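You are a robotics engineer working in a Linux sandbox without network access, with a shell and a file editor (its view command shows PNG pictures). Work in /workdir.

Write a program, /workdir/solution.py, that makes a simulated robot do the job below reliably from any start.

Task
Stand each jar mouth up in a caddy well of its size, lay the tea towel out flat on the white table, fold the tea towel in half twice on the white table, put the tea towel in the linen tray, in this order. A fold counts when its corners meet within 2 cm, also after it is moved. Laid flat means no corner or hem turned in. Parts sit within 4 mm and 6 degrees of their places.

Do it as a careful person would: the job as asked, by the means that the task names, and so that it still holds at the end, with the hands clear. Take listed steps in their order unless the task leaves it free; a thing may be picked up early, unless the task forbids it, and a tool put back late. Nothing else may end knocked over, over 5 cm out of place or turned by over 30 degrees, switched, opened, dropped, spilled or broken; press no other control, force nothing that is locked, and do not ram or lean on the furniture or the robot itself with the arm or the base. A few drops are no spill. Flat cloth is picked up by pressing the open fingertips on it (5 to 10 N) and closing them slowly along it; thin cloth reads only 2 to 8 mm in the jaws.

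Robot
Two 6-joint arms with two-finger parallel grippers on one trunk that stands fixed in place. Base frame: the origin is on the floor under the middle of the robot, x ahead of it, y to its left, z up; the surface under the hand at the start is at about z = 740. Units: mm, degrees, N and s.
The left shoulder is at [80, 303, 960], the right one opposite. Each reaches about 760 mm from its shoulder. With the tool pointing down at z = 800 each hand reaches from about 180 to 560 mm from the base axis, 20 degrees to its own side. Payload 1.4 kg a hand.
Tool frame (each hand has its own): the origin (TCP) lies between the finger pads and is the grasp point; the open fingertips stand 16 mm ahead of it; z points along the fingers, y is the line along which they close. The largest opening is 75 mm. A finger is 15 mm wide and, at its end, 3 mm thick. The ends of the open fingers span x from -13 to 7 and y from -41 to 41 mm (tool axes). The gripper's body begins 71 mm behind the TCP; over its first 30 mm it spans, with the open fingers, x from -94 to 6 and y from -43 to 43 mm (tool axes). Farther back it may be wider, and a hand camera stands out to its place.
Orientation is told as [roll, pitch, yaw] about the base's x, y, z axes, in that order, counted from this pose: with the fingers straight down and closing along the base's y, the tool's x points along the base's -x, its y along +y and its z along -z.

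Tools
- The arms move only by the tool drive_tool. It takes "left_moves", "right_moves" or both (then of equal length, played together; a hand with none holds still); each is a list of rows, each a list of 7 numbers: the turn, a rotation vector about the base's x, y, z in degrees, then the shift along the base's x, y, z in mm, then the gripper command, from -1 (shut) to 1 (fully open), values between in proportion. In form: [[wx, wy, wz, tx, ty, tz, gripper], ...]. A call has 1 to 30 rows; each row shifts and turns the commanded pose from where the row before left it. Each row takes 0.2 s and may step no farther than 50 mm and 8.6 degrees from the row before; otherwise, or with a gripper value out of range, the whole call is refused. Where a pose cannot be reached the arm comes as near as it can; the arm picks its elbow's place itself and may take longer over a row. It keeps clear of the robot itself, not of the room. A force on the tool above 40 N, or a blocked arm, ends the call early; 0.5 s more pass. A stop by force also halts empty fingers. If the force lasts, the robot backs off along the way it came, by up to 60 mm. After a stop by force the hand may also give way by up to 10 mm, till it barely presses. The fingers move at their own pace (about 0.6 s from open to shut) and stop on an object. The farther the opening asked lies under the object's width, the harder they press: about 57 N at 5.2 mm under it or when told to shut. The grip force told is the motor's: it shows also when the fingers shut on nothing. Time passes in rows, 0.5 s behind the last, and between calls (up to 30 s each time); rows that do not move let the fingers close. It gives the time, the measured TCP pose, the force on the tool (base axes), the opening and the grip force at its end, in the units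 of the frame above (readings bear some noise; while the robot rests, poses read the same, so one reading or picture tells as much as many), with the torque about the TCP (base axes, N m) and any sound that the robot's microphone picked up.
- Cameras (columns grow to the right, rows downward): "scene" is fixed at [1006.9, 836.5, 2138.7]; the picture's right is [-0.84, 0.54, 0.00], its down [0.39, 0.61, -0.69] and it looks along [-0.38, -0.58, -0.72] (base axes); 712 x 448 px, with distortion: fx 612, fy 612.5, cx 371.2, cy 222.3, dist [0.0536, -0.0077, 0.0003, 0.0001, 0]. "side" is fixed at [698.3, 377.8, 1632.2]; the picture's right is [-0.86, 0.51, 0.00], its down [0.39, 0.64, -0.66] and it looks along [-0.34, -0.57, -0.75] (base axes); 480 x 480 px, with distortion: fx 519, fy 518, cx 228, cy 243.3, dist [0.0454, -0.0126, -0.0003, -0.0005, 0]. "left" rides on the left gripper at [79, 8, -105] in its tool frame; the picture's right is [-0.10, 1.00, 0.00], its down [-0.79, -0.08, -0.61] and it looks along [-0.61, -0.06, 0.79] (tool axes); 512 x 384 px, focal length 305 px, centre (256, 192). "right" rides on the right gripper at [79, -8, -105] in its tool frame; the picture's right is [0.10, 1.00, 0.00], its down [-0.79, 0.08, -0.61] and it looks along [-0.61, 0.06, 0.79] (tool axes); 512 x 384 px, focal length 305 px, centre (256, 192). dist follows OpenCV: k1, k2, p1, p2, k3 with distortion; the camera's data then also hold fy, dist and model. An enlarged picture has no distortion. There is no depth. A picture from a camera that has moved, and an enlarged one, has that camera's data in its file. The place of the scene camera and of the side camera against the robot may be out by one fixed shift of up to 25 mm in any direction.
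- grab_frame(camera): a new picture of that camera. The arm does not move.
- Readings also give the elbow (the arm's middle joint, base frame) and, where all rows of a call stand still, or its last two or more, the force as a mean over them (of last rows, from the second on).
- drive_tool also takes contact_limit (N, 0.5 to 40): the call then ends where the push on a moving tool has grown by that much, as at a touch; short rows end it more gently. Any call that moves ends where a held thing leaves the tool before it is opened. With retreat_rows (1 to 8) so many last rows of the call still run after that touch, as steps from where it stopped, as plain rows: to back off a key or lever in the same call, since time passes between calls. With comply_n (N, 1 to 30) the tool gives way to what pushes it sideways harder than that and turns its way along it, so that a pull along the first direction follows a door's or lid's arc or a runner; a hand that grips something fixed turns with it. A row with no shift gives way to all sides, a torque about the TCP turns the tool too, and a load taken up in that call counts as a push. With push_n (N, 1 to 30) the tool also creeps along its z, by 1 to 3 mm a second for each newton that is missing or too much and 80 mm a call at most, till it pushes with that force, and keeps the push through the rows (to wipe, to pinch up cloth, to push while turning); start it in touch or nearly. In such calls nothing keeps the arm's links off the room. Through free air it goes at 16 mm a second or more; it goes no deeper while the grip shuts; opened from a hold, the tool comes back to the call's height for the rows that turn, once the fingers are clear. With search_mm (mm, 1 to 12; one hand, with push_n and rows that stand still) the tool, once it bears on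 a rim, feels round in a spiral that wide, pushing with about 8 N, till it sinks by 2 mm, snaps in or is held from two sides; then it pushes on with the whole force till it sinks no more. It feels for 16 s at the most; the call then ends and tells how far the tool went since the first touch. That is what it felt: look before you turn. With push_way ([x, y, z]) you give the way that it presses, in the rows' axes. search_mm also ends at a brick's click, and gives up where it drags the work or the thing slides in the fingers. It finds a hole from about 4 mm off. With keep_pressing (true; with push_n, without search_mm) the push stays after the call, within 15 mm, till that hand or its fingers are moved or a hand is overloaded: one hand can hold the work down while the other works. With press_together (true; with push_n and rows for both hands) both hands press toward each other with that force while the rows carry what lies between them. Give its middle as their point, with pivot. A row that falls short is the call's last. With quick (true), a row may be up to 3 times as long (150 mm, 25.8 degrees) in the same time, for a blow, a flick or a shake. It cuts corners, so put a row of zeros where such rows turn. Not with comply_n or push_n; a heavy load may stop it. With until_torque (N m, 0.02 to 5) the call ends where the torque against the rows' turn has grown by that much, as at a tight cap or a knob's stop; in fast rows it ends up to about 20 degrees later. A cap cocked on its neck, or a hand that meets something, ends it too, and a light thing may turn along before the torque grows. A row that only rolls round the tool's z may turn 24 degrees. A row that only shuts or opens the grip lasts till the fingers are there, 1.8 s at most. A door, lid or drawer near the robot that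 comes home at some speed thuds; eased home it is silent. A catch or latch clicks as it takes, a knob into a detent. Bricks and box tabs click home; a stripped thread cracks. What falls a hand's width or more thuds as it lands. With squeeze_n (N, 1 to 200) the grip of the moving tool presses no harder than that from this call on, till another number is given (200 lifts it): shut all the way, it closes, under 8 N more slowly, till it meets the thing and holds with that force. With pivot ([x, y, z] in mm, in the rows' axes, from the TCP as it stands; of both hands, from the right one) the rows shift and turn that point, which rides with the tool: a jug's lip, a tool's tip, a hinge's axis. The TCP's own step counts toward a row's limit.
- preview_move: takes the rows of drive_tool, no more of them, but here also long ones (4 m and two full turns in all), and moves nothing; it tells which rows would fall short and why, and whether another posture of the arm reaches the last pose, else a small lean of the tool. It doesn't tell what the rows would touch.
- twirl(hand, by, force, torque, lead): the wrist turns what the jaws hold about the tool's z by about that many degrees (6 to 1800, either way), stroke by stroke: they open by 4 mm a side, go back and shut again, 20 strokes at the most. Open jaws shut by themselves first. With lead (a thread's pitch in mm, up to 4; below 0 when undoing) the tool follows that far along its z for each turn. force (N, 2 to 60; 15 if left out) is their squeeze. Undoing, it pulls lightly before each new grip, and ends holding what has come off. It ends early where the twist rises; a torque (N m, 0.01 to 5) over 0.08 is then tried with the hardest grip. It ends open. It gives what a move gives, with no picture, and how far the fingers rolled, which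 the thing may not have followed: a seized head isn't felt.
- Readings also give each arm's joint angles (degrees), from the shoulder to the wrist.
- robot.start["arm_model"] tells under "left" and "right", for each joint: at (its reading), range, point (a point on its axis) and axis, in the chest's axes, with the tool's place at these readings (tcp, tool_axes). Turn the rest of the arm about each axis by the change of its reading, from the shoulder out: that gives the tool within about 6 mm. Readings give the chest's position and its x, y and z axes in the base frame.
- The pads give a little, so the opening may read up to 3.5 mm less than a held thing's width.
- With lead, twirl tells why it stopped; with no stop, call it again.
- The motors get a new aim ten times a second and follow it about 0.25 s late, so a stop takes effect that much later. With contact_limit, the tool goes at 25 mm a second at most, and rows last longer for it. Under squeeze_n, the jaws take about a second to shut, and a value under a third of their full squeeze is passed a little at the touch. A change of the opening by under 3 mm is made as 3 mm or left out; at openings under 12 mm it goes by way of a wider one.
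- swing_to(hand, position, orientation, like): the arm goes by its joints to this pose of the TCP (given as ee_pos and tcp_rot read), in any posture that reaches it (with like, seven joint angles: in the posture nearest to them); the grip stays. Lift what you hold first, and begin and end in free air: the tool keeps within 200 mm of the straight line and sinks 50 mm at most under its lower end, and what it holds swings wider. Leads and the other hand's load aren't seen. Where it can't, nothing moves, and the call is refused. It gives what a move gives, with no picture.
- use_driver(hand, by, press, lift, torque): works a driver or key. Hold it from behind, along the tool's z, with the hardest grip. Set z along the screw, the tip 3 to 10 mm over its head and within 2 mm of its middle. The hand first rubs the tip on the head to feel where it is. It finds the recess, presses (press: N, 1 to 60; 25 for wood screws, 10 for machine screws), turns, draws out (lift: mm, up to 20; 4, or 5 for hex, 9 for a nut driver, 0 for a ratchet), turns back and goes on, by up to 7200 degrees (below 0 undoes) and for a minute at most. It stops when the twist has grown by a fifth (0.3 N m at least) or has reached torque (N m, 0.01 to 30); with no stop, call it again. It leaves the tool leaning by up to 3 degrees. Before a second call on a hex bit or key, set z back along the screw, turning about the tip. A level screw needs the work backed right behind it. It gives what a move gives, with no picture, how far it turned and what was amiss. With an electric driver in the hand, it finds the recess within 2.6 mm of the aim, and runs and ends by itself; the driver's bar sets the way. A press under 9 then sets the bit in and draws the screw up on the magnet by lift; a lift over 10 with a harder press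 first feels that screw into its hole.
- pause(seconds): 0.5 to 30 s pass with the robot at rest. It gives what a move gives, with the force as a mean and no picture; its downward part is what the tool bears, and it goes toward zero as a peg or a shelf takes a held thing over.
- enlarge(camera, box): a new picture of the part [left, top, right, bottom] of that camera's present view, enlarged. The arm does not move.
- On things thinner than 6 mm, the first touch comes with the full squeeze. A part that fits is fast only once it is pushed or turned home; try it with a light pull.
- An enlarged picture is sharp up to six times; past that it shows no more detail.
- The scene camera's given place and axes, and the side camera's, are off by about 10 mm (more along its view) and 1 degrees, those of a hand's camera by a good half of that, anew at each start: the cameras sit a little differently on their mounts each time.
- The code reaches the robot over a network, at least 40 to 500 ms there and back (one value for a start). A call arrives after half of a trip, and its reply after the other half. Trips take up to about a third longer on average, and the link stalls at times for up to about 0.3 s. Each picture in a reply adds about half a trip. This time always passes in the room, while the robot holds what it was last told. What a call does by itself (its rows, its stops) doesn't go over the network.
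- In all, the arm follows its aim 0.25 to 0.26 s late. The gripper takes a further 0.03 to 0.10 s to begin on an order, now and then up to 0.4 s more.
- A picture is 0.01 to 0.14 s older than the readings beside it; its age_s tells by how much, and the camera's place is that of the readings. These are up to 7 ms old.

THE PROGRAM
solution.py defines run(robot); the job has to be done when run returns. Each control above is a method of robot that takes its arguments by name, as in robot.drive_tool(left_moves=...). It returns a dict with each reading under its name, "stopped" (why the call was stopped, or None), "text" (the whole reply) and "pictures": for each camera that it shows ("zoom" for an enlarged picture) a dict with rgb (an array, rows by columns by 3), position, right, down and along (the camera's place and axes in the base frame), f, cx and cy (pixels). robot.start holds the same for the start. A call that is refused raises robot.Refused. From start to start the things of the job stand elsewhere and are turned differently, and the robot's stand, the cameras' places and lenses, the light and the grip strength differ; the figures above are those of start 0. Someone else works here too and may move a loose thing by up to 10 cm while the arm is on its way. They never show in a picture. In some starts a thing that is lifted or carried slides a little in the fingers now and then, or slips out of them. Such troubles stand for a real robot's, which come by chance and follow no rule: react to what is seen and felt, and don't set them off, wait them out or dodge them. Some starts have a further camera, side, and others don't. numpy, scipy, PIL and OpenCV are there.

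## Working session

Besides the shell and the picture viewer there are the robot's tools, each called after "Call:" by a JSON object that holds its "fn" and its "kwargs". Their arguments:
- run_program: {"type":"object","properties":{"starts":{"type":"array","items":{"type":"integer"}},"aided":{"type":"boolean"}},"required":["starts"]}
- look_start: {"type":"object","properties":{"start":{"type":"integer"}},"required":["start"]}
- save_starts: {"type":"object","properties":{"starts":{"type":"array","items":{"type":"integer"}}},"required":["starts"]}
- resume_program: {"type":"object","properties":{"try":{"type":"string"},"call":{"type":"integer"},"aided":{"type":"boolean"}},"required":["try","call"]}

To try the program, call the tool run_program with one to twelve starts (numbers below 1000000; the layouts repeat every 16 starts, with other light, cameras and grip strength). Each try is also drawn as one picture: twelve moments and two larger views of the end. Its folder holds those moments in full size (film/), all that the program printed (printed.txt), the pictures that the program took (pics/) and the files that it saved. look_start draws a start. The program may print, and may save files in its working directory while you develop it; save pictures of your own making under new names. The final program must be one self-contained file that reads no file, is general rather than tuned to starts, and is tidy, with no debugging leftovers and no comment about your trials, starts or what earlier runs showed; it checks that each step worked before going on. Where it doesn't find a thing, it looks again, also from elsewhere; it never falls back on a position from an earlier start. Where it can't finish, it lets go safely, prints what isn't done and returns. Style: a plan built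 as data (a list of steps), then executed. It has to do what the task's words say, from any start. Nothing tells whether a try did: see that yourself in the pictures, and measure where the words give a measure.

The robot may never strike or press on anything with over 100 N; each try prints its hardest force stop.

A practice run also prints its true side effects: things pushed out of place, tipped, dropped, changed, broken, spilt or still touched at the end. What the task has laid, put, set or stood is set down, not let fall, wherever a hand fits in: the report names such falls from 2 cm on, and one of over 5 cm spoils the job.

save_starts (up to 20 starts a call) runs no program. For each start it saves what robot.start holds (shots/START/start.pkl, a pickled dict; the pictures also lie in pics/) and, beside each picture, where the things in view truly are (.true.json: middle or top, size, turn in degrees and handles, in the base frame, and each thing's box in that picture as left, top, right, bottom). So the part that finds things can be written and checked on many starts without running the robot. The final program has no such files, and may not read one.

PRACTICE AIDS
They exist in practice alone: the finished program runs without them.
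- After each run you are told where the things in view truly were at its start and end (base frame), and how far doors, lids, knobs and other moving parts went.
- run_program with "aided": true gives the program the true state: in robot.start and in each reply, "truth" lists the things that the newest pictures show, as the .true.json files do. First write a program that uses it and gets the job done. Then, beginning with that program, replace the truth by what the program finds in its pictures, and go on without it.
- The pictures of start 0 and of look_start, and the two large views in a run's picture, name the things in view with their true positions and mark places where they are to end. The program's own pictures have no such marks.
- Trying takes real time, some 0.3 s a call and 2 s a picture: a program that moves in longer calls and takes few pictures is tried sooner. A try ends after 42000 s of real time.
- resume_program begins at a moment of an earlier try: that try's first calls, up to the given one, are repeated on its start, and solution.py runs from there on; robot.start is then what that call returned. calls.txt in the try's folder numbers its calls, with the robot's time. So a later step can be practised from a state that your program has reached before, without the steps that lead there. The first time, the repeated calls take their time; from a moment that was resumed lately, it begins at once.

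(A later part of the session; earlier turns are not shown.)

```bash
cd /workdir; cat src/74* src/80*; cat x_full.py 2>/dev/null || cat dev/x_full.py
```

```text
# -------------------------------------------------------------- spreading, folding and putting away

GRIP_INWARD, SLIDE_LAG = 13.0, 7 * DEG
DRAG_COSTS, SPAN_COSTS = {70: 0, 30: 10}, {433: 0, 330: 14}
HALVING_ROLL, HOOK_SIDE_ROLL, CREASE_SIDE_ROLL = 4.0, 27.0, 23.0
HEAP, TRUE_CORNER, ALIGNED, WIDEST_LEDGE, NOTCHED = 0.62, 9.5, 9.5, 18.0, 20.0
TIME_LIMIT = 4800.0
HOOK_ABOVE = np.array([25, 21, 18, 16, 15, 15, 14, 10, 7, 5, 5])
HOOK_AHEAD = np.array([13, 13, 10, 8, 8, 8, 8, 10, 14, 18, 18])
HOOK_TILT = np.array([0, 2, 16, 26, 26, 26, 26, 26, 20, 14, 12]) * DEG
HOOK_ROLL = np.array([0, 0, 18, 45, 65, 65, 65, 67, 73, 82, 85]) * DEG


def reach_cost(room, arm, points):
    """Roughly how awkward it is for a hand to work at some points."""
    radius = norm((points - arm.base)[..., :2])
    free = [room.free_space(at_height(points, z)) - needed for z, needed in ((TABLE_Z + 50, 25), (TRUNK_BOTTOM + 25, 35))]
    return 3 * np.exp(-np.min([*free, (625 - radius) / 3, (radius - 190) / 2], axis=0).clip(min=-200) / 15)


def working_cost(room, arms, points):
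    """Roughly how awkward it is for one or two hands to work at their points at the same time."""
    cost = sum(reach_cost(room, arm, spots) for arm, spots in zip(arms, points))
    if len(arms) == 2:
        forearms = ([(spots + share * (arm.base - spots))[..., :2] for share in (0, 0.22, 0.45)]
                    for arm, spots in zip(arms, points))
        cost += 3 * np.exp((140 - np.min([norm(a - b) for a, b in itertools.product(*forearms)], axis=0)) / 35)
        line, middle = points[0] - points[1], (points[0] + points[1]) / 2
        best_line = np.pi / 2 - 0.7 * bearing(middle)
        cost += (wrap(bearing(line) - best_line, np.pi) * 600 / (norm(line) + 1)) ** 2
    return cost


def hook_cost(arm, point, inward):
    """How awkward it is for a hand to lie on its side at a point, with its fingers pointing `inward`."""
    spoke = (point - arm.base)[..., :2]
    beyond = np.minimum(abs(norm(spoke) - 455) - 160, 200)
    return (wrap(arm.side * (bearing(spoke) - bearing(inward)) - 66 * DEG) / (12 * DEG)) ** 2 + 4 * np.exp(beyond / 25)


def far_cost(arm, point, line, reach):
    """How awkward it is to pinch along a line beyond `reach`, where the hand has to lean, which it can only across that line."""
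    spoke = at_height(point - arm.base, 0.0)
    return 3 * np.exp(np.minimum(norm(spoke) - reach - 100 * norm(np.cross(unit(spoke), unit(line))), 200) / 25)


def crowding_cost(gaps):
    """How awkward it is for the towel to lie with such gaps between its outline and all else."""
    return 3 * np.exp((12.0 - gaps.min(axis=-1).astype(float)) / 15)


def best_places(room, outline, facing, cost_of, count=5):
    """Poses (cost, middle, axes) for a shape on the table: clear of all else, and little turned.

    The outline is given in the shape's own axes, which now have the heading `facing`. `cost_of`
    is handed a function that places such points in all poses, and gives the further cost of each.
    """
    middles, axes = table_points(room.table, 20), turn_about(2, np.arange(0, 360, 10) * DEG)
    middles = middles[room.open_table(middles) > 70]

    def placed(points):
        return middles[:, None, None] + at_height(points, 0.0) @ np.swapaxes(axes, 1, 2)

    grid = Grid(room.table.middle, 800, 5)
    gaps = sample(np.float32(room.open_table(at_height(grid.points, TABLE_Z))), grid.to_cells(placed(outline)), -300)
    costs = crowding_cost(gaps) + 1.5 * wrap(bearing(axes[..., 0]) - facing) ** 2 + cost_of(placed)
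    costs[room.caddy.outside(placed(outline)).min(axis=-1) < -8] = np.inf
    for _ in range(count):
        if not np.isfinite(costs).any():
            return
        spot, turn = np.unravel_index(costs.argmin(), costs.shape)
        yield costs[spot, turn], middles[spot], axes[turn]
        costs[np.outer(norm(middles - middles[spot]) < 50, axes[:, :, 0] @ axes[turn, :, 0] > 0.9)] = np.inf


def laying_track(start, end, way, hang, kind):
    """Lifts cloth that hangs this far clear of the table, halts there, then trails it down taut along `way`."""
    heights = [hang + 20, hang - 6, *kind.drop + (hang - kind.drop) * np.array([0.78, 0.45, 0.04, 0])]
    descent = end - np.outer([1, 0.94, 0.6, 0.32, 0.1, 0], (hang + kind.drag) * way) + np.outer(heights, UP)
    rise = np.array([[0, 0], [0.02, 0.12], [0.22, 0.45], [0.58, 0.8], [1, 1]])
    return np.vstack([start + (descent[0] - start) * rise[:, [0, 0, 1]], descent])


def round_shoulder(arm, track):
    """The track with its rise bent round an arm's shoulder, and the angle by which the arm swivels."""
    ends, track = at_height(track[[0, TOP]] - arm.base, 0.0), track.copy()
    swivels, radii = (np.interp([0.28, 0.62], (0, 1), values) for values in (bearing(ends), norm(ends)))
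    track[2:TOP] = at_height(arm.base + heading(swivels) * np.maximum(radii, 390)[:, None], track[2:TOP, 2] + 30)
    return track, np.diff(bearing(ends))[0]


def laying_pulls(arms, kind, grips, outwards, along, track, way, span=None):
    """The pulls that take a held line along a track and turn it across `way`, and a cost for crossed arms and wide turns."""
    track, swivel = round_shoulder(arms[0], track) if len(arms) == 1 else (track, 0.0)
    places, turn = (grips - grips.mean(axis=0)) @ along, swivel + wrap(bearing(left_of(way)) - bearing(along) - swivel)
    parted = places * span / np.ptp(places) if span else places
    turns, is_past_top = np.interp(np.arange(len(track)), [1, TOP], [0, turn]), np.arange(len(track)) > TOP
    line = heading(bearing(along) + turns)
    pulls = [Pull(arm, kind, track + line * np.where(is_past_top, late, early)[:, None], bearing(outward) + turns,
                  (12 if span else 28) * way + 6 * np.sign(late) * line[-1] + 11 * UP)
             for arm, outward, early, late in zip(arms, outwards, places, parted)]
    twisting = np.exp((abs(turn) - 100 * DEG) / (5 * DEG)) * (len(arms) == 2)
    return pulls, np.exp(5 * (line @ unit(arms[0].base - arms[-1].base)).max()) + twisting


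def lays(station, grips, outwards, along, size, kind, span=None, hook=None):
    """Ways to pinch the towel at some points, lift it and lay it on the table with the held line leading.

    The cloth comes to lie left of that line, which runs `along`, and is expected to have this size,
    along the line and across it. With a `span`, two hands pull it taut and part by that much at most.
    `hook` is the number of the hand that lies on its side, if one does.
    """
    room, front, options = station.room, size[1] / 2, []
    hang = np.hypot(size[1], size[0] / 2 * (len(grips) == 1)) - (18 if kind is MIDDLE_PINCH else GRIP_INWARD)
    outline = rectangle_outline((front + kind.drag / 2, size[0] / 2), 0, 40, None, 0).points - [0.2 * kind.drag, 0, 0]

    def cost_of(arms, placed):
        sides = np.linspace(-0.5, 0.5, len(arms)) * (span or np.ptp(grips @ along))
        stops = [placed([(x, y) for x in (front, -front, front - hang - kind.drag)]) for y in sides]
        cost, ends = working_cost(room, arms, stops).sum(axis=-1), placed([(front - 15, 0), (15 - front, 0)])
        if hook is not None:
            cost += hook_cost(arms[hook], stops[hook], stops[1 - hook] - stops[hook]).mean(axis=-1)
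        elif kind is not MIDDLE_PINCH and (size[0] > size[1] or len(arms) == 1):
            cost += working_cost(room, station.arms, [ends, ends[..., ::-1, :]]).min(axis=-1)
        return cost

    for arms in itertools.permutations(station.arms, len(grips)):
        if hook is not None and arms[hook].side * (grips[hook] - grips[1 - hook])[1] < 0:
            continue
        for placing, middle, axes in best_places(room, outline, bearing(along) - np.pi / 2, partial(cost_of, arms)):
            way = axes[:, 0]
            track = laying_track(grips.mean(axis=0), middle + (front - 18) * way, way, hang, kind)
            pulls, crossing = laying_pulls(arms, kind, grips, outwards, along, track, way, span)
            options.append(Option(working_cost(room, arms, grips) + placing + crossing, pulls))
    return options


def corner_grip(towel, corners, end, along, inward, depth):
    """Where and towards which side to pinch the end from which a hem runs `along`, and the true corner there, if any."""
    for corner in corners:
        hems = corner.hems[np.argsort(corner.hems @ -along)]
        if norm(corner.corner - end) < 30 and hems[0] @ along > 0.85:
            return at_height(corner.corner + [depth, GRIP_INWARD] @ hems, TABLE_Z), -hems[0], replace(corner, half=48)
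    x, y = np.array([along, inward]) @ (towel.points - end).T
    across = y[(abs(x - depth) < 8) & (y > -25)].min(initial=25) + GRIP_INWARD
    return end + across * inward + along * (x[(abs(y - across) < 6) & (x > -25)].min(initial=25) + depth), -along, None


def hem_spreads(station, towel, corners, hem, kind):
    """Ways to hang the towel from the ends of a straight stretch of its outline, and to lay it down.

    Unless it shows which side of the towel that is, there is room for either.
    """
    along = unit(hem.end - hem.start)
    grips, outwards, marks = zip(*(corner_grip(towel, corners, end, way * along, left_of(along), kind.depth)
                                   for end, way in ((hem.start, 1), (hem.end, -1))))
    is_long = norm(hem.end - hem.start) > TOWEL_WIDTH + 15
    is_short = not is_long and ((towel.outline - hem.start) @ left_of(along)).max() > TOWEL_WIDTH + 35
    size = np.where([is_short, is_long], TOWEL_WIDTH, TOWEL_LENGTH)
    options = lays(station, np.array(grips), outwards, unit(grips[1] - grips[0]), size, kind, size[0] - 2 * kind.depth + 30)
    for option in options:
        for pull, mark in zip(option.pulls, marks):
            pull.mark = mark
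    return options


def tip_spreads(station, towel, tips):
    """Ways to stretch the towel between two of its tips or, by one tip, to bring it within reach of both hands."""
    kind, outwards = replace(TOP_LAYER_PINCH, strictness=0.5), np.array([towel.outward(tip, 70) for tip in tips])
    grips = tips - kind.depth * outwards
    if len(tips) == 1:
        return lays(station, grips, outwards, left_of(outwards[0]), (TOWEL_WIDTH / 2, TOWEL_LENGTH), kind)
    return [Option(option.cost + penalty, option.pulls, Spreading) for order in ([0, 1], [1, 0]) for span, penalty in SPAN_COSTS.items()
            for option in lays(station, grips[order], outwards[order], unit(grips[order[1]] - grips[order[0]]),
                               (span + 5, TOWEL_WIDTH), kind, span)]


def spreads(station, towel, kind, true_corners, held, wanted, idle):
    """Lists of ways to open the towel, the most promising first. They take it at the `wanted` points and not where it was `held`.

    A hem stays turned in while a hand holds its end. So when some `idle` hauls have gained nothing, the towel
    is taken by a side across the last one or, if it lies in a heap or that is no help either, by its tips.
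    """
    def count(points, ends):
        return sum((norm(points - end) < 75).sum() for end in ends)

    def cost(hem):
        ends = hem.start, hem.end
        return hem.flaw / 8 - 25 * hem.alignment + 8 * min(count(held, [end]) for end in ends) - 12 * count(wanted, ends)

    def by_hems(hems):
        return [Option(option.cost + cost(hem) + penalty, option.pulls, Spreading) for hem in hems for drag, penalty in DRAG_COSTS.items()
                for option in hem_spreads(station, towel, true_corners, hem, replace(kind, drag=drag))]

    hems = [hem for hem in towel.hems() if hem.alignment > 0.3 and 160 < norm(hem.end - hem.start) < 1.05 * TOWEL_LENGTH]
    is_stuck = idle % 2 if HEAP < towel.openness < 0.94 else idle % 3 == 2
    if not is_stuck:
        yield by_hems(hems)
    elif towel.openness > HEAP and idle < 9:
        yield by_hems(hem for hem in hems if abs(unit(hem.end - hem.start) @ unit(held[0] - held[-1])) < 0.6)
        yield by_hems(hems)
    pairs = sorted(itertools.combinations(towel.tips(), 2), key=lambda pair: -norm(pair[0] - pair[1]))
    for tips in [pair for pair in pairs if not all(count(held, [tip]) for tip in pair)][:3] + [[tip] for tip in towel.tips()]:
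        yield tip_spreads(station, towel, np.array(tips))


def middle_lines(corners):
    """The shorter middle line of an oblong, either way round: its ends, its direction and the size of the half."""
    sides = side_lengths(corners)
    for side in np.argsort(sides)[:2]:
        first, second, third, fourth = np.roll(corners, -side, axis=0)
        ends = np.array([first + fourth, second + third]) / 2
        yield ends, unit(ends[1] - ends[0]), (sides[side], sides[side - 1] / 2)


def halvings(station, oblong):
    """Ways to halve the flat towel: lifted by its middle line and pulled taut, it hangs and lies down folded.

    The roll of a crease uses up cloth of the lower half, so the hands take hold a little beside that line.
    """
    options = []
    for ends, along, size in middle_lines(oblong.corners):
        inwards, across = np.array([along, -along]), left_of(along)
        for option in lays(station, ends + 18 * inwards + HALVING_ROLL * across, [across] * 2, along, size, MIDDLE_PINCH, size[0] - 14):
            for pull, end, inward in zip(option.pulls, ends, inwards):
                pull.mark = Patch(at_height(end - 5 * CHECK * across, CLOTH_Z), np.array([across, inward]), oblong.pale, (5 * CHECK, 26))
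            options.append(option)
    return options


def hook_pull(pull, pinch):
    """A pull made over for a hook. The crease forms ahead of it, and the other hand has cloth gathered in its jaws."""
    line = unit(at_height(pull.track - pinch.track, 0.0))
    ahead = left_of(line) * np.sign(left_of(line[-1]) @ pull.sweep)
    track = pull.track + np.outer(HOOK_ABOVE, UP) + HOOK_AHEAD[:, None] * ahead
    track[:2, 2] = TABLE_Z + np.array([27, 35])
    sense = np.sign(left_of(line[-1]) @ ahead[-1])
    return Pull(pull.arm, HOOK, track, np.unwrap(bearing(line)), 45 * line[-1] + 14 * UP, tilt=HOOK_TILT, roll=-sense * HOOK_ROLL)


def hooking_pulls(hook, helper):
    """The pulls that bring a hook to the start of its own, from the corner that its mark counts from."""
    corner, (along, inward) = at_height(hook.mark.corner, TABLE_Z), hook.mark.hems
    axes, entry = np.array([along, inward, UP]), (corner - hook.track[0]) @ along + 70
    plough = [*[(entry, -80, 30)] * 2, (entry, -72, 3), (entry, 10, 3), (0.6 * entry, 6, 2), (0, 0, 0), (0, 0, 0)]
    peel = [(15, 52, 0), (15, 48, 12), *[(23, 30, 55)] * 3, (21, 32, 45), (15, 42, PEEL.drop)]
    outward = np.full(len(peel), bearing(-inward))
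    return [Pull(hook.arm, HOOK, hook.track[0] + plough @ axes, outward, 0 * UP, flips=hook.flips),
            Pull(helper, PEEL, corner + peel @ axes, outward, (-10, -8, 12) @ axes, replace(hook.mark, spot=(26, 26)))]


def doublings(station, oblong):
    """Ways to fold the halved towel again by its middle line, laying it away from the robot with the hook's camera behind."""
    ends, along, size = max(middle_lines(oblong.corners), key=lambda line: -left_of(line[1])[0])
< truncated lines 255-314 >
...40), (-290, 80), (-290, -40)]
        edge, crease, beside, peel, entry, *hand = np.moveaxis(placed(spots * np.array([1, -hook.side])), -2, 0)
        inward, room_for_hand = crease - edge, station.room.free_space(at_height(hand, TABLE_Z + 75)).min(axis=0)
        costs.append(sum(hook_cost(hook, point, inward) / 2 for point in (edge, entry))
                     + far_cost(helper, crease, beside - crease, 545) + far_cost(helper, peel, inward, 510)
                     + sum(reach_cost(station.room, helper, point) for point in (crease, peel)) + 3 * np.exp((30 - room_for_hand) / 20))
    return np.min(costs, axis=0) + 1.2 * (abs(offset) + np.diff(placed([(0, offset), (0, 0)]), axis=-2)[..., 0, 0])


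def resting_pulls(station, oblong, middles, turns):
    """Pulls that move the towel along with some middles and turns.

    One hand does it for four layers, which turn less than it does. A single layer is kept taut by its diagonal.
    """
    facing, half = bearing(oblong.axes[:, 0]), oblong.half - 25
    if len(oblong.creases) == 2:
        yield from ([Pull(arm, WIDE_TOUCH, middles, facing + np.pi / 2 + 1.15 * turns, 10 * UP)] for arm in station.arms)
        return
    for angle in np.arange(0, 360, 15) * DEG if len(oblong.creases) else bearing(square([-1, 1]) * half).ravel():
        radius, headings = (half / (abs(heading(angle)[:2]) + 1e-6)).min(), facing + angle + turns
        spokes = heading(headings) * (radius + (5 + 4 * len(oblong.creases)) * np.sign(np.arange(len(turns))))[:, None]
        yield [Pull(arm, RESTING_TOUCH, track, (headings + headings.mean() + np.pi) / 2, 10 * UP)
               for arm, track in zip(station.arms, [middles + spokes, middles - spokes])]


def better_places(station, oblong, ways, cost_of, gain):
    """Up to two poses (cost, middle, axes) in which the towel lies better for one of the `ways`, by `gain` at least."""
    def haul_cost(moved):
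        haul = best_haul(station, sorted(ways(station, moved))[:8], enough=2)
        return haul.cost / 2 if haul else np.inf

    def placed(points):
        return oblong.middle + at_height(points, 0.0) @ oblong.axes.T

    outline, places, present = rectangle_outline(oblong.half, 0, 40, None, 0).points, [], haul_cost(oblong)
    limit = cost_of(station, placed) + min(crowding_cost(station.room.open_table(placed(outline))), 10) + present - gain
    for cost, *pose in best_places(station.room, outline, bearing(oblong.axes[:, 0]), partial(cost_of, station), 30):
        if cost + min(present, 10) > limit or len(places) == 2:
            break
        cost += haul_cost(oblong.moved(*pose))
        places += [(cost, *pose)] * int(cost < limit)
    return places


def slides(station, oblong, places, part):
    """Ways to slide and turn the towel to one of some places, or a part of the way there."""
    room, options, shares = station.room, [], np.linspace(0, 1, 6)
    middle, facing, outline = oblong.middle, bearing(oblong.axes[:, 0]), rectangle_outline(oblong.half, 0, 40, None, 0).points
    for placing, goal, goal_axes in places:
        turn = np.clip(part * wrap(bearing(goal_axes[:, 0]) - facing), -95 * DEG, 95 * DEG)
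        turns, middles = shares * (turn + np.clip(turn, -SLIDE_LAG, SLIDE_LAG)), middle + np.outer(part * shares, goal - middle)
        swept = middles[:, None] + outline @ np.swapaxes(turn_about(2, facing + turns), 1, 2)
        placing += 3 * np.exp(-room.open_table(swept).min() / 10)
        for pulls in resting_pulls(station, oblong, middles, turns):
            arms, tracks = [pull.arm for pull in pulls], [pull.track for pull in pulls]
            crossing = np.exp(-5 * unit(tracks[0] - tracks[-1])[:, 1].min())
            options.append(Option(placing + crossing + working_cost(room, arms, tracks).max(), pulls, Slide))
    return sorted(options)[:40]


@dataclass
class Shape:
    """The creases of an oblong, its least and greatest short and long sides, how ragged it may be and the widest ledge that can be mended."""
    creases: int
    least: tuple
    most: tuple
    raggedness: float
    mendable: float = np.inf

    def excess(self, towel):
        """By how much an outline exceeds these limits."""
        sides = towel.sides.mean(axis=0) if self.creases else towel.sides
        return max((self.least - sides).max(), (sides - self.most).max(), towel.raggedness - self.raggedness)


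FLAT = Shape(0, (296, 374), (325, 404), 17)
HALVED = Shape(1, (178, 295), (203, 324), 21)
QUARTERED = Shape(2, (125, 165), (160, 203), 24, mendable=33)


class TowelWork:
    """The steps with the towel. After each haul it is looked at anew; its `ways` are kept as an Oblong wants them."""

    def __init__(self, station):
        self.station, self.held, self.ways = station, np.zeros((0, 3)), np.zeros((1, 3))
        self.top_corners, self.offset, self.faults = [], 0.0, {}

    @cached_property
    def towel(self):
        return see_towel(self.station, self.station.room.towel)

    @property
    def oblong(self):
        return Oblong(self.towel.corners, self.ways)

    @property
    def leeway(self):
        """How far a corner may be out beyond what is asked. It grows when there is little time left to begin anew."""
        return np.interp(TIME_LIMIT - self.station.rig.time, (900, 1400, 2600), (40, 8, 0))

    def will_do(self, fault, excess):
        """Whether a corner that is out by this much is put up with; if it is out at all, the fault is noted."""
        self.faults[fault] = excess > 0
        return excess < self.leeway

    def has_shape(self, shape, slack=18):
        return len(self.ways) == shape.creases + 1 and shape.excess(self.towel) < slack + self.leeway / 2

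    def corners(self):
        """The corners that can be pinched as they lie, and the places at which the towel is best taken up."""
        found = single_corners(self.station, self.towel) if self.has_shape(FLAT, 12) else []
        places = [corner.corner for corner, flaw in found if flaw >= TRUE_CORNER] + [corner.corner for corner in self.top_corners]
        return [corner for corner, flaw in found if flaw < TRUE_CORNER] + self.top_corners, np.reshape(places, (-1, 3))

    def lies_flat(self):
        if not self.has_shape(FLAT, 0):
            return False
        corners, flaws = zip(*single_corners(self.station, self.towel))
        self.ways = unit(sum(corner.pale / (2 + flaw) for corner, flaw in zip(corners, flaws)))[None]
        return self.will_do("it did not lie quite flat", 2 * max(max(flaws) - TRUE_CORNER, FLAT.excess(self.towel)))

    def haul(self, choices):
        """Carries out the best haul from the first list of ways that has a feasible one; returns it if it goes through."""
        station, towel = self.station, self.towel
        if station.rig.time > TIME_LIMIT:
            raise Trouble("the time is up")
        haul = next(filter(None, (best_haul(station, options) for options in choices)), None)
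        del self.towel
        self.top_corners = []
        if not haul:
            raise Trouble("the tea towel is out of reach")
        grips = [pull.track[0] for pull in haul.pulls.values()]
        repeats = 1 + min((norm(self.held - grip) < 75).sum() for grip in grips)
        self.held, station.room.towel = np.array(grips * repeats), table_points(station.room.table)[:, :2]
        try:
            haul.run(towel)
        except Trouble:
            station.let_go()
            return None
        tracks = [pull.track[min(TOP + 2, len(pull.track) - 2):] for pull in haul.pulls.values()]
        self.held = at_height([track[-1] for track in tracks] * repeats, TABLE_Z)
        self.ways = self.ways @ turn_about(2, -haul.turn)
        laid = surroundings(np.linspace(tracks[0], tracks[-1], 6), 70)[:, :2]
        station.room.towel = towel.footprint if isinstance(haul, Nudge) else laid
        return haul

    def haul_in_place(self, ways, cost_of, patience):
        """Carries out one of the `ways`, or else a slide, if the towel lies awkwardly for them."""
        station, oblong = self.station, self.oblong
        self.ways, slide = oblong.ways, partial(slides, station, oblong, better_places(station, oblong, ways, cost_of, 3.0 * 1.8 ** patience))
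        return self.haul(choice() for choice in (partial(slide, 1), partial(slide, 0.5), partial(ways, station, oblong)))

    def fold(self, ways, cost_of, patience):
        haul = self.haul_in_place(ways, cost_of, patience)
        if haul and not isinstance(haul, Slide):
            self.ways = np.vstack([self.ways, haul.lay])
        return haul

    def align(self, shape):
        """Nudges the top layer of the folded towel till it covers those under it, as long as that helps."""
        station, totals, beyond_mending = self.station, [], -np.inf
        while self.has_shape(shape):
            corners = [see_corner(station, patch) for patch in self.oblong.loose_corners(station.room.floor(self.oblong.middle))]
            self.top_corners, ledges = [corner.top_layer for corner in corners], [ledge for corner in corners for ledge in corner.ledges()]
            widest, notch = max(ledges, key=lambda ledge: ledge.width), max(corner.notch for corner in corners)
            totals.append(sum(ledge.width for ledge in ledges))
            beyond_mending = max(beyond_mending, widest.width - shape.mendable)
            is_helping = totals[-1] < min(totals[:-2], default=np.inf) - 3 and beyond_mending < self.leeway
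            options = nudges(station, widest, 2 ** shape.creases)
            excess = max(widest.width - WIDEST_LEDGE, notch - NOTCHED, beyond_mending, 2 * shape.excess(self.towel))
            if widest.width > ALIGNED and notch < NOTCHED and is_helping and best_haul(station, options):
                self.haul([options])
            elif self.will_do("its corners may be over 2 cm apart", excess):
                self.offset = np.clip(sum(ledge.width * ledge.top.hems[0] for ledge in ledges) @ self.oblong.axes[:, 1], -12, 12)
                return
            else:
                break
        raise Trouble("the corners of the folded tea towel do not meet")

    def spread(self):
        """A towel that lies in a heap with a straight outline is taken by its top layer every other time."""
        self.ways, is_peeling, level, idle = self.ways[:1], False, -1.0, 0
        while not self.lies_flat():
            towel, (true_corners, wanted) = self.towel, self.corners()
            level, idle = (level, idle + 1) if -0.12 < towel.openness - level < 0.025 else (towel.openness, 0)
            is_peeling = not is_peeling and towel.openness < HEAP and towel.raggedness < 30
            self.haul(spreads(self.station, towel, TOP_LAYER_PINCH if is_peeling else CORNER_PINCH, true_corners, self.held, wanted, idle))

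    def halve(self):
        for attempt in range(5):
            if self.has_shape(FLAT, 2):
                self.fold(halvings, halving_cost, attempt)
        self.align(HALVED)

    def quarter(self):
        for attempt in range(6):
            if self.has_shape(HALVED) and not self.fold(doublings, partial(doubling_cost, self.offset), attempt):
                self.align(HALVED)
        self.align(QUARTERED)

    def stow(self):
        station, room = self.station, self.station.room
        for attempt in range(9):
            locate_tray(station, station.overlook(station.arms, room.tray.middle + square_steps(240, 60)))
            if not self.has_shape(QUARTERED):
                raise Trouble("the folds have come apart")
            if room.tray.outside(self.towel.outline).max() < 0:
                self.align(QUARTERED)
                return
            self.haul_in_place(towings, towing_cost, attempt)
        raise Trouble("the tea towel does not lie within the tray")

    def confirm(self):
        if any(self.faults.values()):
            raise Trouble(", and ".join(fault for fault, is_there in self.faults.items() if is_there))


# ---------------------------------------------------------------------------------------- the plan

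@dataclass
class Step:
    """A part of the job. If it fails and has tries left, the work goes on `back` steps before it."""
    aim: str
    action: Callable
    tries: int = 1
    back: int = 0


def make_plan(station):
    towel = TowelWork(station)
    return [
        Step("find the things on the table", partial(survey, station), tries=3),
        Step("stand the jars in the caddy", partial(stand_jars, station)),
        Step("lay the tea towel out flat", towel.spread, tries=8),
        Step("fold the tea towel in half", towel.halve, tries=20, back=1),
        Step("fold the tea towel in half again", towel.quarter, tries=20, back=2),
        Step("put the tea towel in the linen tray", towel.stow, tries=20, back=3),
        Step("have the tea towel as neat as is asked", towel.confirm),
        Step("take the hands clear", station.park, tries=2),
    ]


def run(robot):
    station = Station(robot)
    plan, done = make_plan(station), 0
    while done < len(plan):
        step = plan[done]
        try:
            step.action()
            done += 1
        except (Trouble, ValueError, IndexError, cv2.error) as trouble:
            step.tries -= 1
            with suppress(Trouble):
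                station.let_go()
                station.park()
            if not step.tries or station.rig.time > TIME_LIMIT:
                print(f"Not done: {'; '.join(step.aim for step in plan[done:-1] or plan[-1:])} ({trouble}).")
                return
            done -= step.back
TIME_CAP=5600; TIME_LIMIT=3300.
class Enough(Exception): pass
def instrument(robot,st):
    if robot.truth: trace_jars(robot,st)
    watch_work(st,'folds')
    old=TowelWork.haul
    def haul(self,choices):
        if time.time()-SPY.t0>TIME_CAP: raise Enough()
        return old(self,choices)
    TowelWork.haul=haul
    trace('better_places',lambda r,*a:[(round(c),m[:2].round(),round(bearing(ax[:,0])/DEG)) for c,m,ax in r] or ...)
    trace('has_moved',lambda r,*a:r or ...,Towel)
    trace('align',lambda r,w,*a:round(w.offset),TowelWork)
    trace('will_do',lambda r,w,f,e:(r,f[:9],round(e),round(w.leeway)),TowelWork)
    trace('clamp',lambda r,h,*n:state(st),Haul)
    trace('refitted',lambda r,h,p,l:round(r.track[TOP+1,2]-p.track[TOP+1,2]),Spreading)
def experiment(robot):
    plain=make_plan
    def traced_plan(st):
        instrument(robot,st); plan=plain(st)
        for k,step in enumerate(plan):
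            def action(f=step.action,step=step,k=k):
                say('STEP',step.aim)
                try: f()
                except Trouble as e: say('STEP FAILED',e); raise
                except Enough: raise
                except Exception: print(traceback.format_exc()); raise
                say('STEP DONE',step.aim,*(state(st) if k>1 else ())); save(st,'step%d'%k)
            step.action=action
        return plan
    globals()['make_plan']=traced_plan
    try: real_run(robot)
    except Enough: say('ENOUGH')
```

```bash
cd /workdir; sed -n 253,318p src/74*; cat dev/t113.py; grep -n "def drawn" -A32 dev/kit3.py
```

```text
    """Ways to fold the halved towel again by its middle line, laying it away from the robot with the hook's camera behind."""
    ends, along, size = max(middle_lines(oblong.corners), key=lambda line: -left_of(line[1])[0])
    order, near, options, hooking = np.argsort(ends @ oblong.creases[0]), left_of(along), [], None
    edge, inward = ends[order[0]], unit(ends[order[1]] - ends[order[0]])
    mark = Patch(at_height(edge + 4 * CHECK * near, CLOTH_Z + 3), np.array([-near, inward]), oblong.pale, (4 * CHECK, 26))
    depths, rolls = np.array([(HOOK.depth, HOOK_SIDE_ROLL), (42, CREASE_SIDE_ROLL)])[order].T
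    grips, size = ends + np.outer(depths * [1, -1], along) + np.outer(rolls, near), np.add(size, (0, 10))
    for drag, penalty in ((CREASE_PINCH.drag, 0), (70, 8)):
        for option in lays(station, grips, [near] * 2, along, size, replace(CREASE_PINCH, drag=drag), size[0] - 48, order[0]):
            pinch = replace(option.pulls[order[1]], mark=replace(mark, spot=(4 * CHECK, 140)))
            hook = replace(hook_pull(option.pulls[order[0]], pinch), mark=mark, flips=(np.pi * (near @ left_of(inward) < 0),))
            hooking = hooking or Hooking(station, *hooking_pulls(hook, pinch.arm))
            if hooking.cost > 1e3:
                return []
            options.append(Option(option.cost + penalty, [hook, pinch, hooking], Doubling))
    return options


def nudges(station, ledge, layers):
    """Ways to draw the uppermost of some layers out over a ledge."""
    top, pin, opening = ledge.top, min(ledge.width - 5, 26), min(NUDGE.parting + 1.3 * ledge.width, NUDGE.opening)
    spot = top.corner + [opening / 2 + 1.5 - pin, ledge.place] @ top.hems - layers * LAYER / 2 * UP
    pull = partial(Pull, kind=replace(NUDGE, opening=opening, cant=layers * LAYER / 2 / opening), track=np.array([spot] * 2), sweep=10 * UP,
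                   outward=np.full(2, bearing(-top.hems[0])), mark=replace(top, spot=(45, 45), half=42))
    return [Option(reach_cost(station.room, arm, spot), [pull(arm)], Nudge) for arm in station.arms]


def towings(station, oblong):
    """Ways to tow the folded towel over a long side of the tray and into it, by the middle of its second crease."""
    tray, front = station.room.tray, oblong.creases[-1]
    edge = at_height(oblong.middle + oblong.half[0] * front, station.room.floor(oblong.middle))
    way = tray.axes[:, 1] * np.sign(tray.axes[:, 1] @ (tray.middle - oblong.middle + 100 * front))
    start, end = edge - SCOOP.depth * front, at_height(tray.middle, TRAY_FLOOR) + (oblong.half[0] - 22) * way
    curve = CubicHermiteSpline([0, 1], [start, end], norm(end - start) * np.array([front, way]))
    shares = [0, 0.07, 0.15, 0.3, 0.47, 0.64, 0.79, 0.91, 1]
    track = curve(shares) + np.outer([19, 24, 38, 47, 47, 46, 40, 30, SCOOP.drop], UP)
    headings, tilts = np.unwrap(bearing(curve(shares, 1))), np.array([0, 0, 0, -3, -8, -14, -20, -26, -30]) * DEG
    return [Option(reach_cost(station.room, arm, track).max(), [Pull(arm, SCOOP, track, headings, 8 * way + 14 * UP, tilt=tilts)], Towing)
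            for arm in station.arms if np.ptp(headings) < 50 * DEG]


def halving_cost(station, placed):
    """How awkward it is to halve the flat towel."""
    spots = [placed([(x, 0)]) for x in (TOWEL_WIDTH / 2 - 20, 20 - TOWEL_WIDTH / 2)]
    return 2 * np.min([working_cost(station.room, arms, spots).sum(axis=-1) for arms in itertools.permutations(station.arms)], axis=0)


def towing_cost(station, placed):
    """How crooked the way into the tray is for the folded towel."""
    tray, middle, edge = station.room.tray, placed([(0, 0)])[..., 0, :], placed([(TOWEL_WIDTH / 4, 0)])[..., 0, :]
    onward = bearing(tray.middle - edge)
    return 25 * (wrap(onward - bearing(edge - middle)) ** 2 + wrap(onward - bearing(tray.axes[:, 1]), np.pi) ** 2)


def doubling_cost(offset, station, placed):
    """How awkward it is to fold the halved towel, whose upper layer lies off by `offset` along its own y.

    The fold shifts that layer towards the robot at the far corner, so it had best lie off the other way.
    """
    costs = []
    for hook, helper in itertools.permutations(station.arms):
        spots = [(-70, 0), (55, 0), (55, 100), (-45, 140), (-110, 70), (-200, 80), (-200, -40), (-290, 80), (-290, -40)]
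        edge, crease, beside, peel, entry, *hand = np.moveaxis(placed(spots * np.array([1, -hook.side])), -2, 0)
        inward, room_for_hand = crease - edge, station.room.free_space(at_height(hand, TABLE_Z + 75)).min(axis=0)
        costs.append(sum(hook_cost(hook, point, inward) / 2 for point in (edge, entry))
                     + far_cost(helper, crease, beside - crease, 545) + far_cost(helper, peel, inward, 510)
import re,glob,sys,cv2,pickle,numpy as np
sys.path.insert(0,'/workdir/dev')
from sol import *
exec(re.search(r"^top=.*$",open('/workdir/dev/t112.py').read(),re.M)[0])
# pale hems: x = the hem at the left is pale, y = the hem at the top is pale
pales={'100':'y','102':'xy','103':'x','104a':'y','104b':'x','105':'y','97':'x','99':'y','111':'x','113a':'y','113b':'x','114':'x','115':'x','116a':'x','116b':'xy','117':'xy','118':'y','119a':'xy','119b':'x','122':'xy'}
class V:
    def __init__(s,t):
        t=t.astype(int); bad=((t[...,2]>200)&(t[...,1]<60))|((t[...,0]<40)&(t[...,1]>230)); s.rgb=cv2.inpaint(np.uint8(t),np.uint8(bad),2,cv2.INPAINT_TELEA)[...,::-1].copy()
    def project(s,p): return (p[...,:2]+30)*1.5
    def unhidden(s): return np.ones(s.rgb.shape[:2],np.float32)
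tiles={}
for d in sorted(glob.glob('/workdir/runs/10[89]_*')):
    im=cv2.imread(d+'/corners.png') if glob.glob(d+'/corners.png') else None; k=0; tag=''
    for l in open(d+'/out.txt'):
        b=l.split('] ',1)[-1]
        if b.startswith('see_towel') and 'TROUBLE' not in b: tag=d.split('start')[1]+re.search(r't\d+',b[9:])[0]
        if b.startswith(('ledges','single_layer')) and 'TROUBLE' not in b:
            if tag in top and b.startswith('ledges'): tiles[tag]=im[k//10*151:k//10*151+151,k%10*151:k%10*151+151]
            k+=1
pickle.dump(tiles,open('/tmp/tiles.pk','wb'))
H=np.eye(3)[:2]; T=[]
for n,t in tiles.items():
    v=V(t); fits=[Patch(np.array([*top[n],0.]),H,np.array([*s,0.]),(20,20),19).fitted(v,6) for s in ((-1,-1),(-1,1),(1,-1),(1,1))]
    p,m=max(fits,key=lambda f:f[1]); im=cv2.resize(v.rgb[...,::-1],None,fx=1.28,fy=1.28); P=lambda q:tuple((v.project(q)*1.28).round().astype(int).tolist())
    row=[]
    for o,col in (((0,0),(0,0,255)),((-1,0),(0,255,0)),((0,-1),(0,255,0)),((-1,-1),(0,255,0))):
        c=p.shifted(np.array(o)*CHECK)
        if c.corner[:2].min()<-14: continue
        c,mm=c.fitted(v,6); row.append('%s %.2f'%(o,mm))
        for h in c.hems: cv2.line(im,P(c.corner),P(c.corner+25*h),col,1)
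        cv2.putText(im,'%.2f'%mm,P(c.corner+[3,12,0]),0,.4,col,1)
    cv2.putText(im,n,(2,30),0,.45,(0,0,0),1); T.append(im)
T+=[0*T[0]]*(-len(T)%8); cv2.imwrite('/workdir/view/a.png',np.vstack([np.hstack(T[i:i+8]) for i in range(0,len(T),8)]))
86:    def drawn(K,top,label):
87-        p,H=K.patch.corner,K.patch.hems; Z=1.5; N=int(101*Z); v=K.view
88-        im=np.ascontiguousarray(sample(v.rgb,v.project(p+square(np.arange(N)/Z-30)@H),0)[...,::-1]); P=lambda q:tuple(((K.patch.own(q)+30)*Z).round().astype(int).tolist())
89-        M=np.zeros((N,N),np.uint8); q=((K.patch.own(K.points)+30)*Z).round().astype(int).clip(0,N-1); M[q[:,1],q[:,0]]=1
90-        cv2.drawContours(im,cv2.findContours(M,cv2.RETR_EXTERNAL,cv2.CHAIN_APPROX_NONE)[0],-1,(0,255,255),1)
91-        for h in top.hems: cv2.line(im,P(top.corner),P(top.corner+25*h),(0,0,255),1)
92-        t=''
93-        if SPY.truth:
94-            c=towel_truth(st,SPY); near=[k for k in np.argsort(c[:,2]) if norm(c[k]-p)<70]
95-            for k in near: cv2.circle(im,P(c[k]),2,(255,0,255),-1)
96-            t=' '.join('c%d%s'%(k,K.patch.own(c[k]).round().astype(int).tolist()) for k in near)
97-        cv2.putText(im,'%d %s'%(SPY.n,label),(2,11),0,.4,(0,0,220),1); CORNERS.append(im)
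98-        r=CORNERS+[0*im]*(-len(CORNERS)%10); cv2.imwrite('corners.png',np.vstack([np.hstack(r[i:i+10]) for i in range(0,len(r),10)]))
99-        return '%s at %s top %s true %s'%(label,p[:2].round(),K.patch.own(top.corner).round(),t)
100-    trace('single_layer',lambda r,K:drawn(K,r[0],'f%.1f'%r[1]),Corner)
101-    gen=Corner.ledges; Corner.ledges=lambda K:list(gen(K))
102-    trace('ledges',lambda r,K:drawn(K,r[0].top,'%.0f@%d %.0f@%d n%.0f'%(r[0].width,r[0].place,r[1].width,r[1].place,K.notch)),Corner)
103-    trace('send',lambda r,*a,**k:r and r[:150] or ...,Rig)
```

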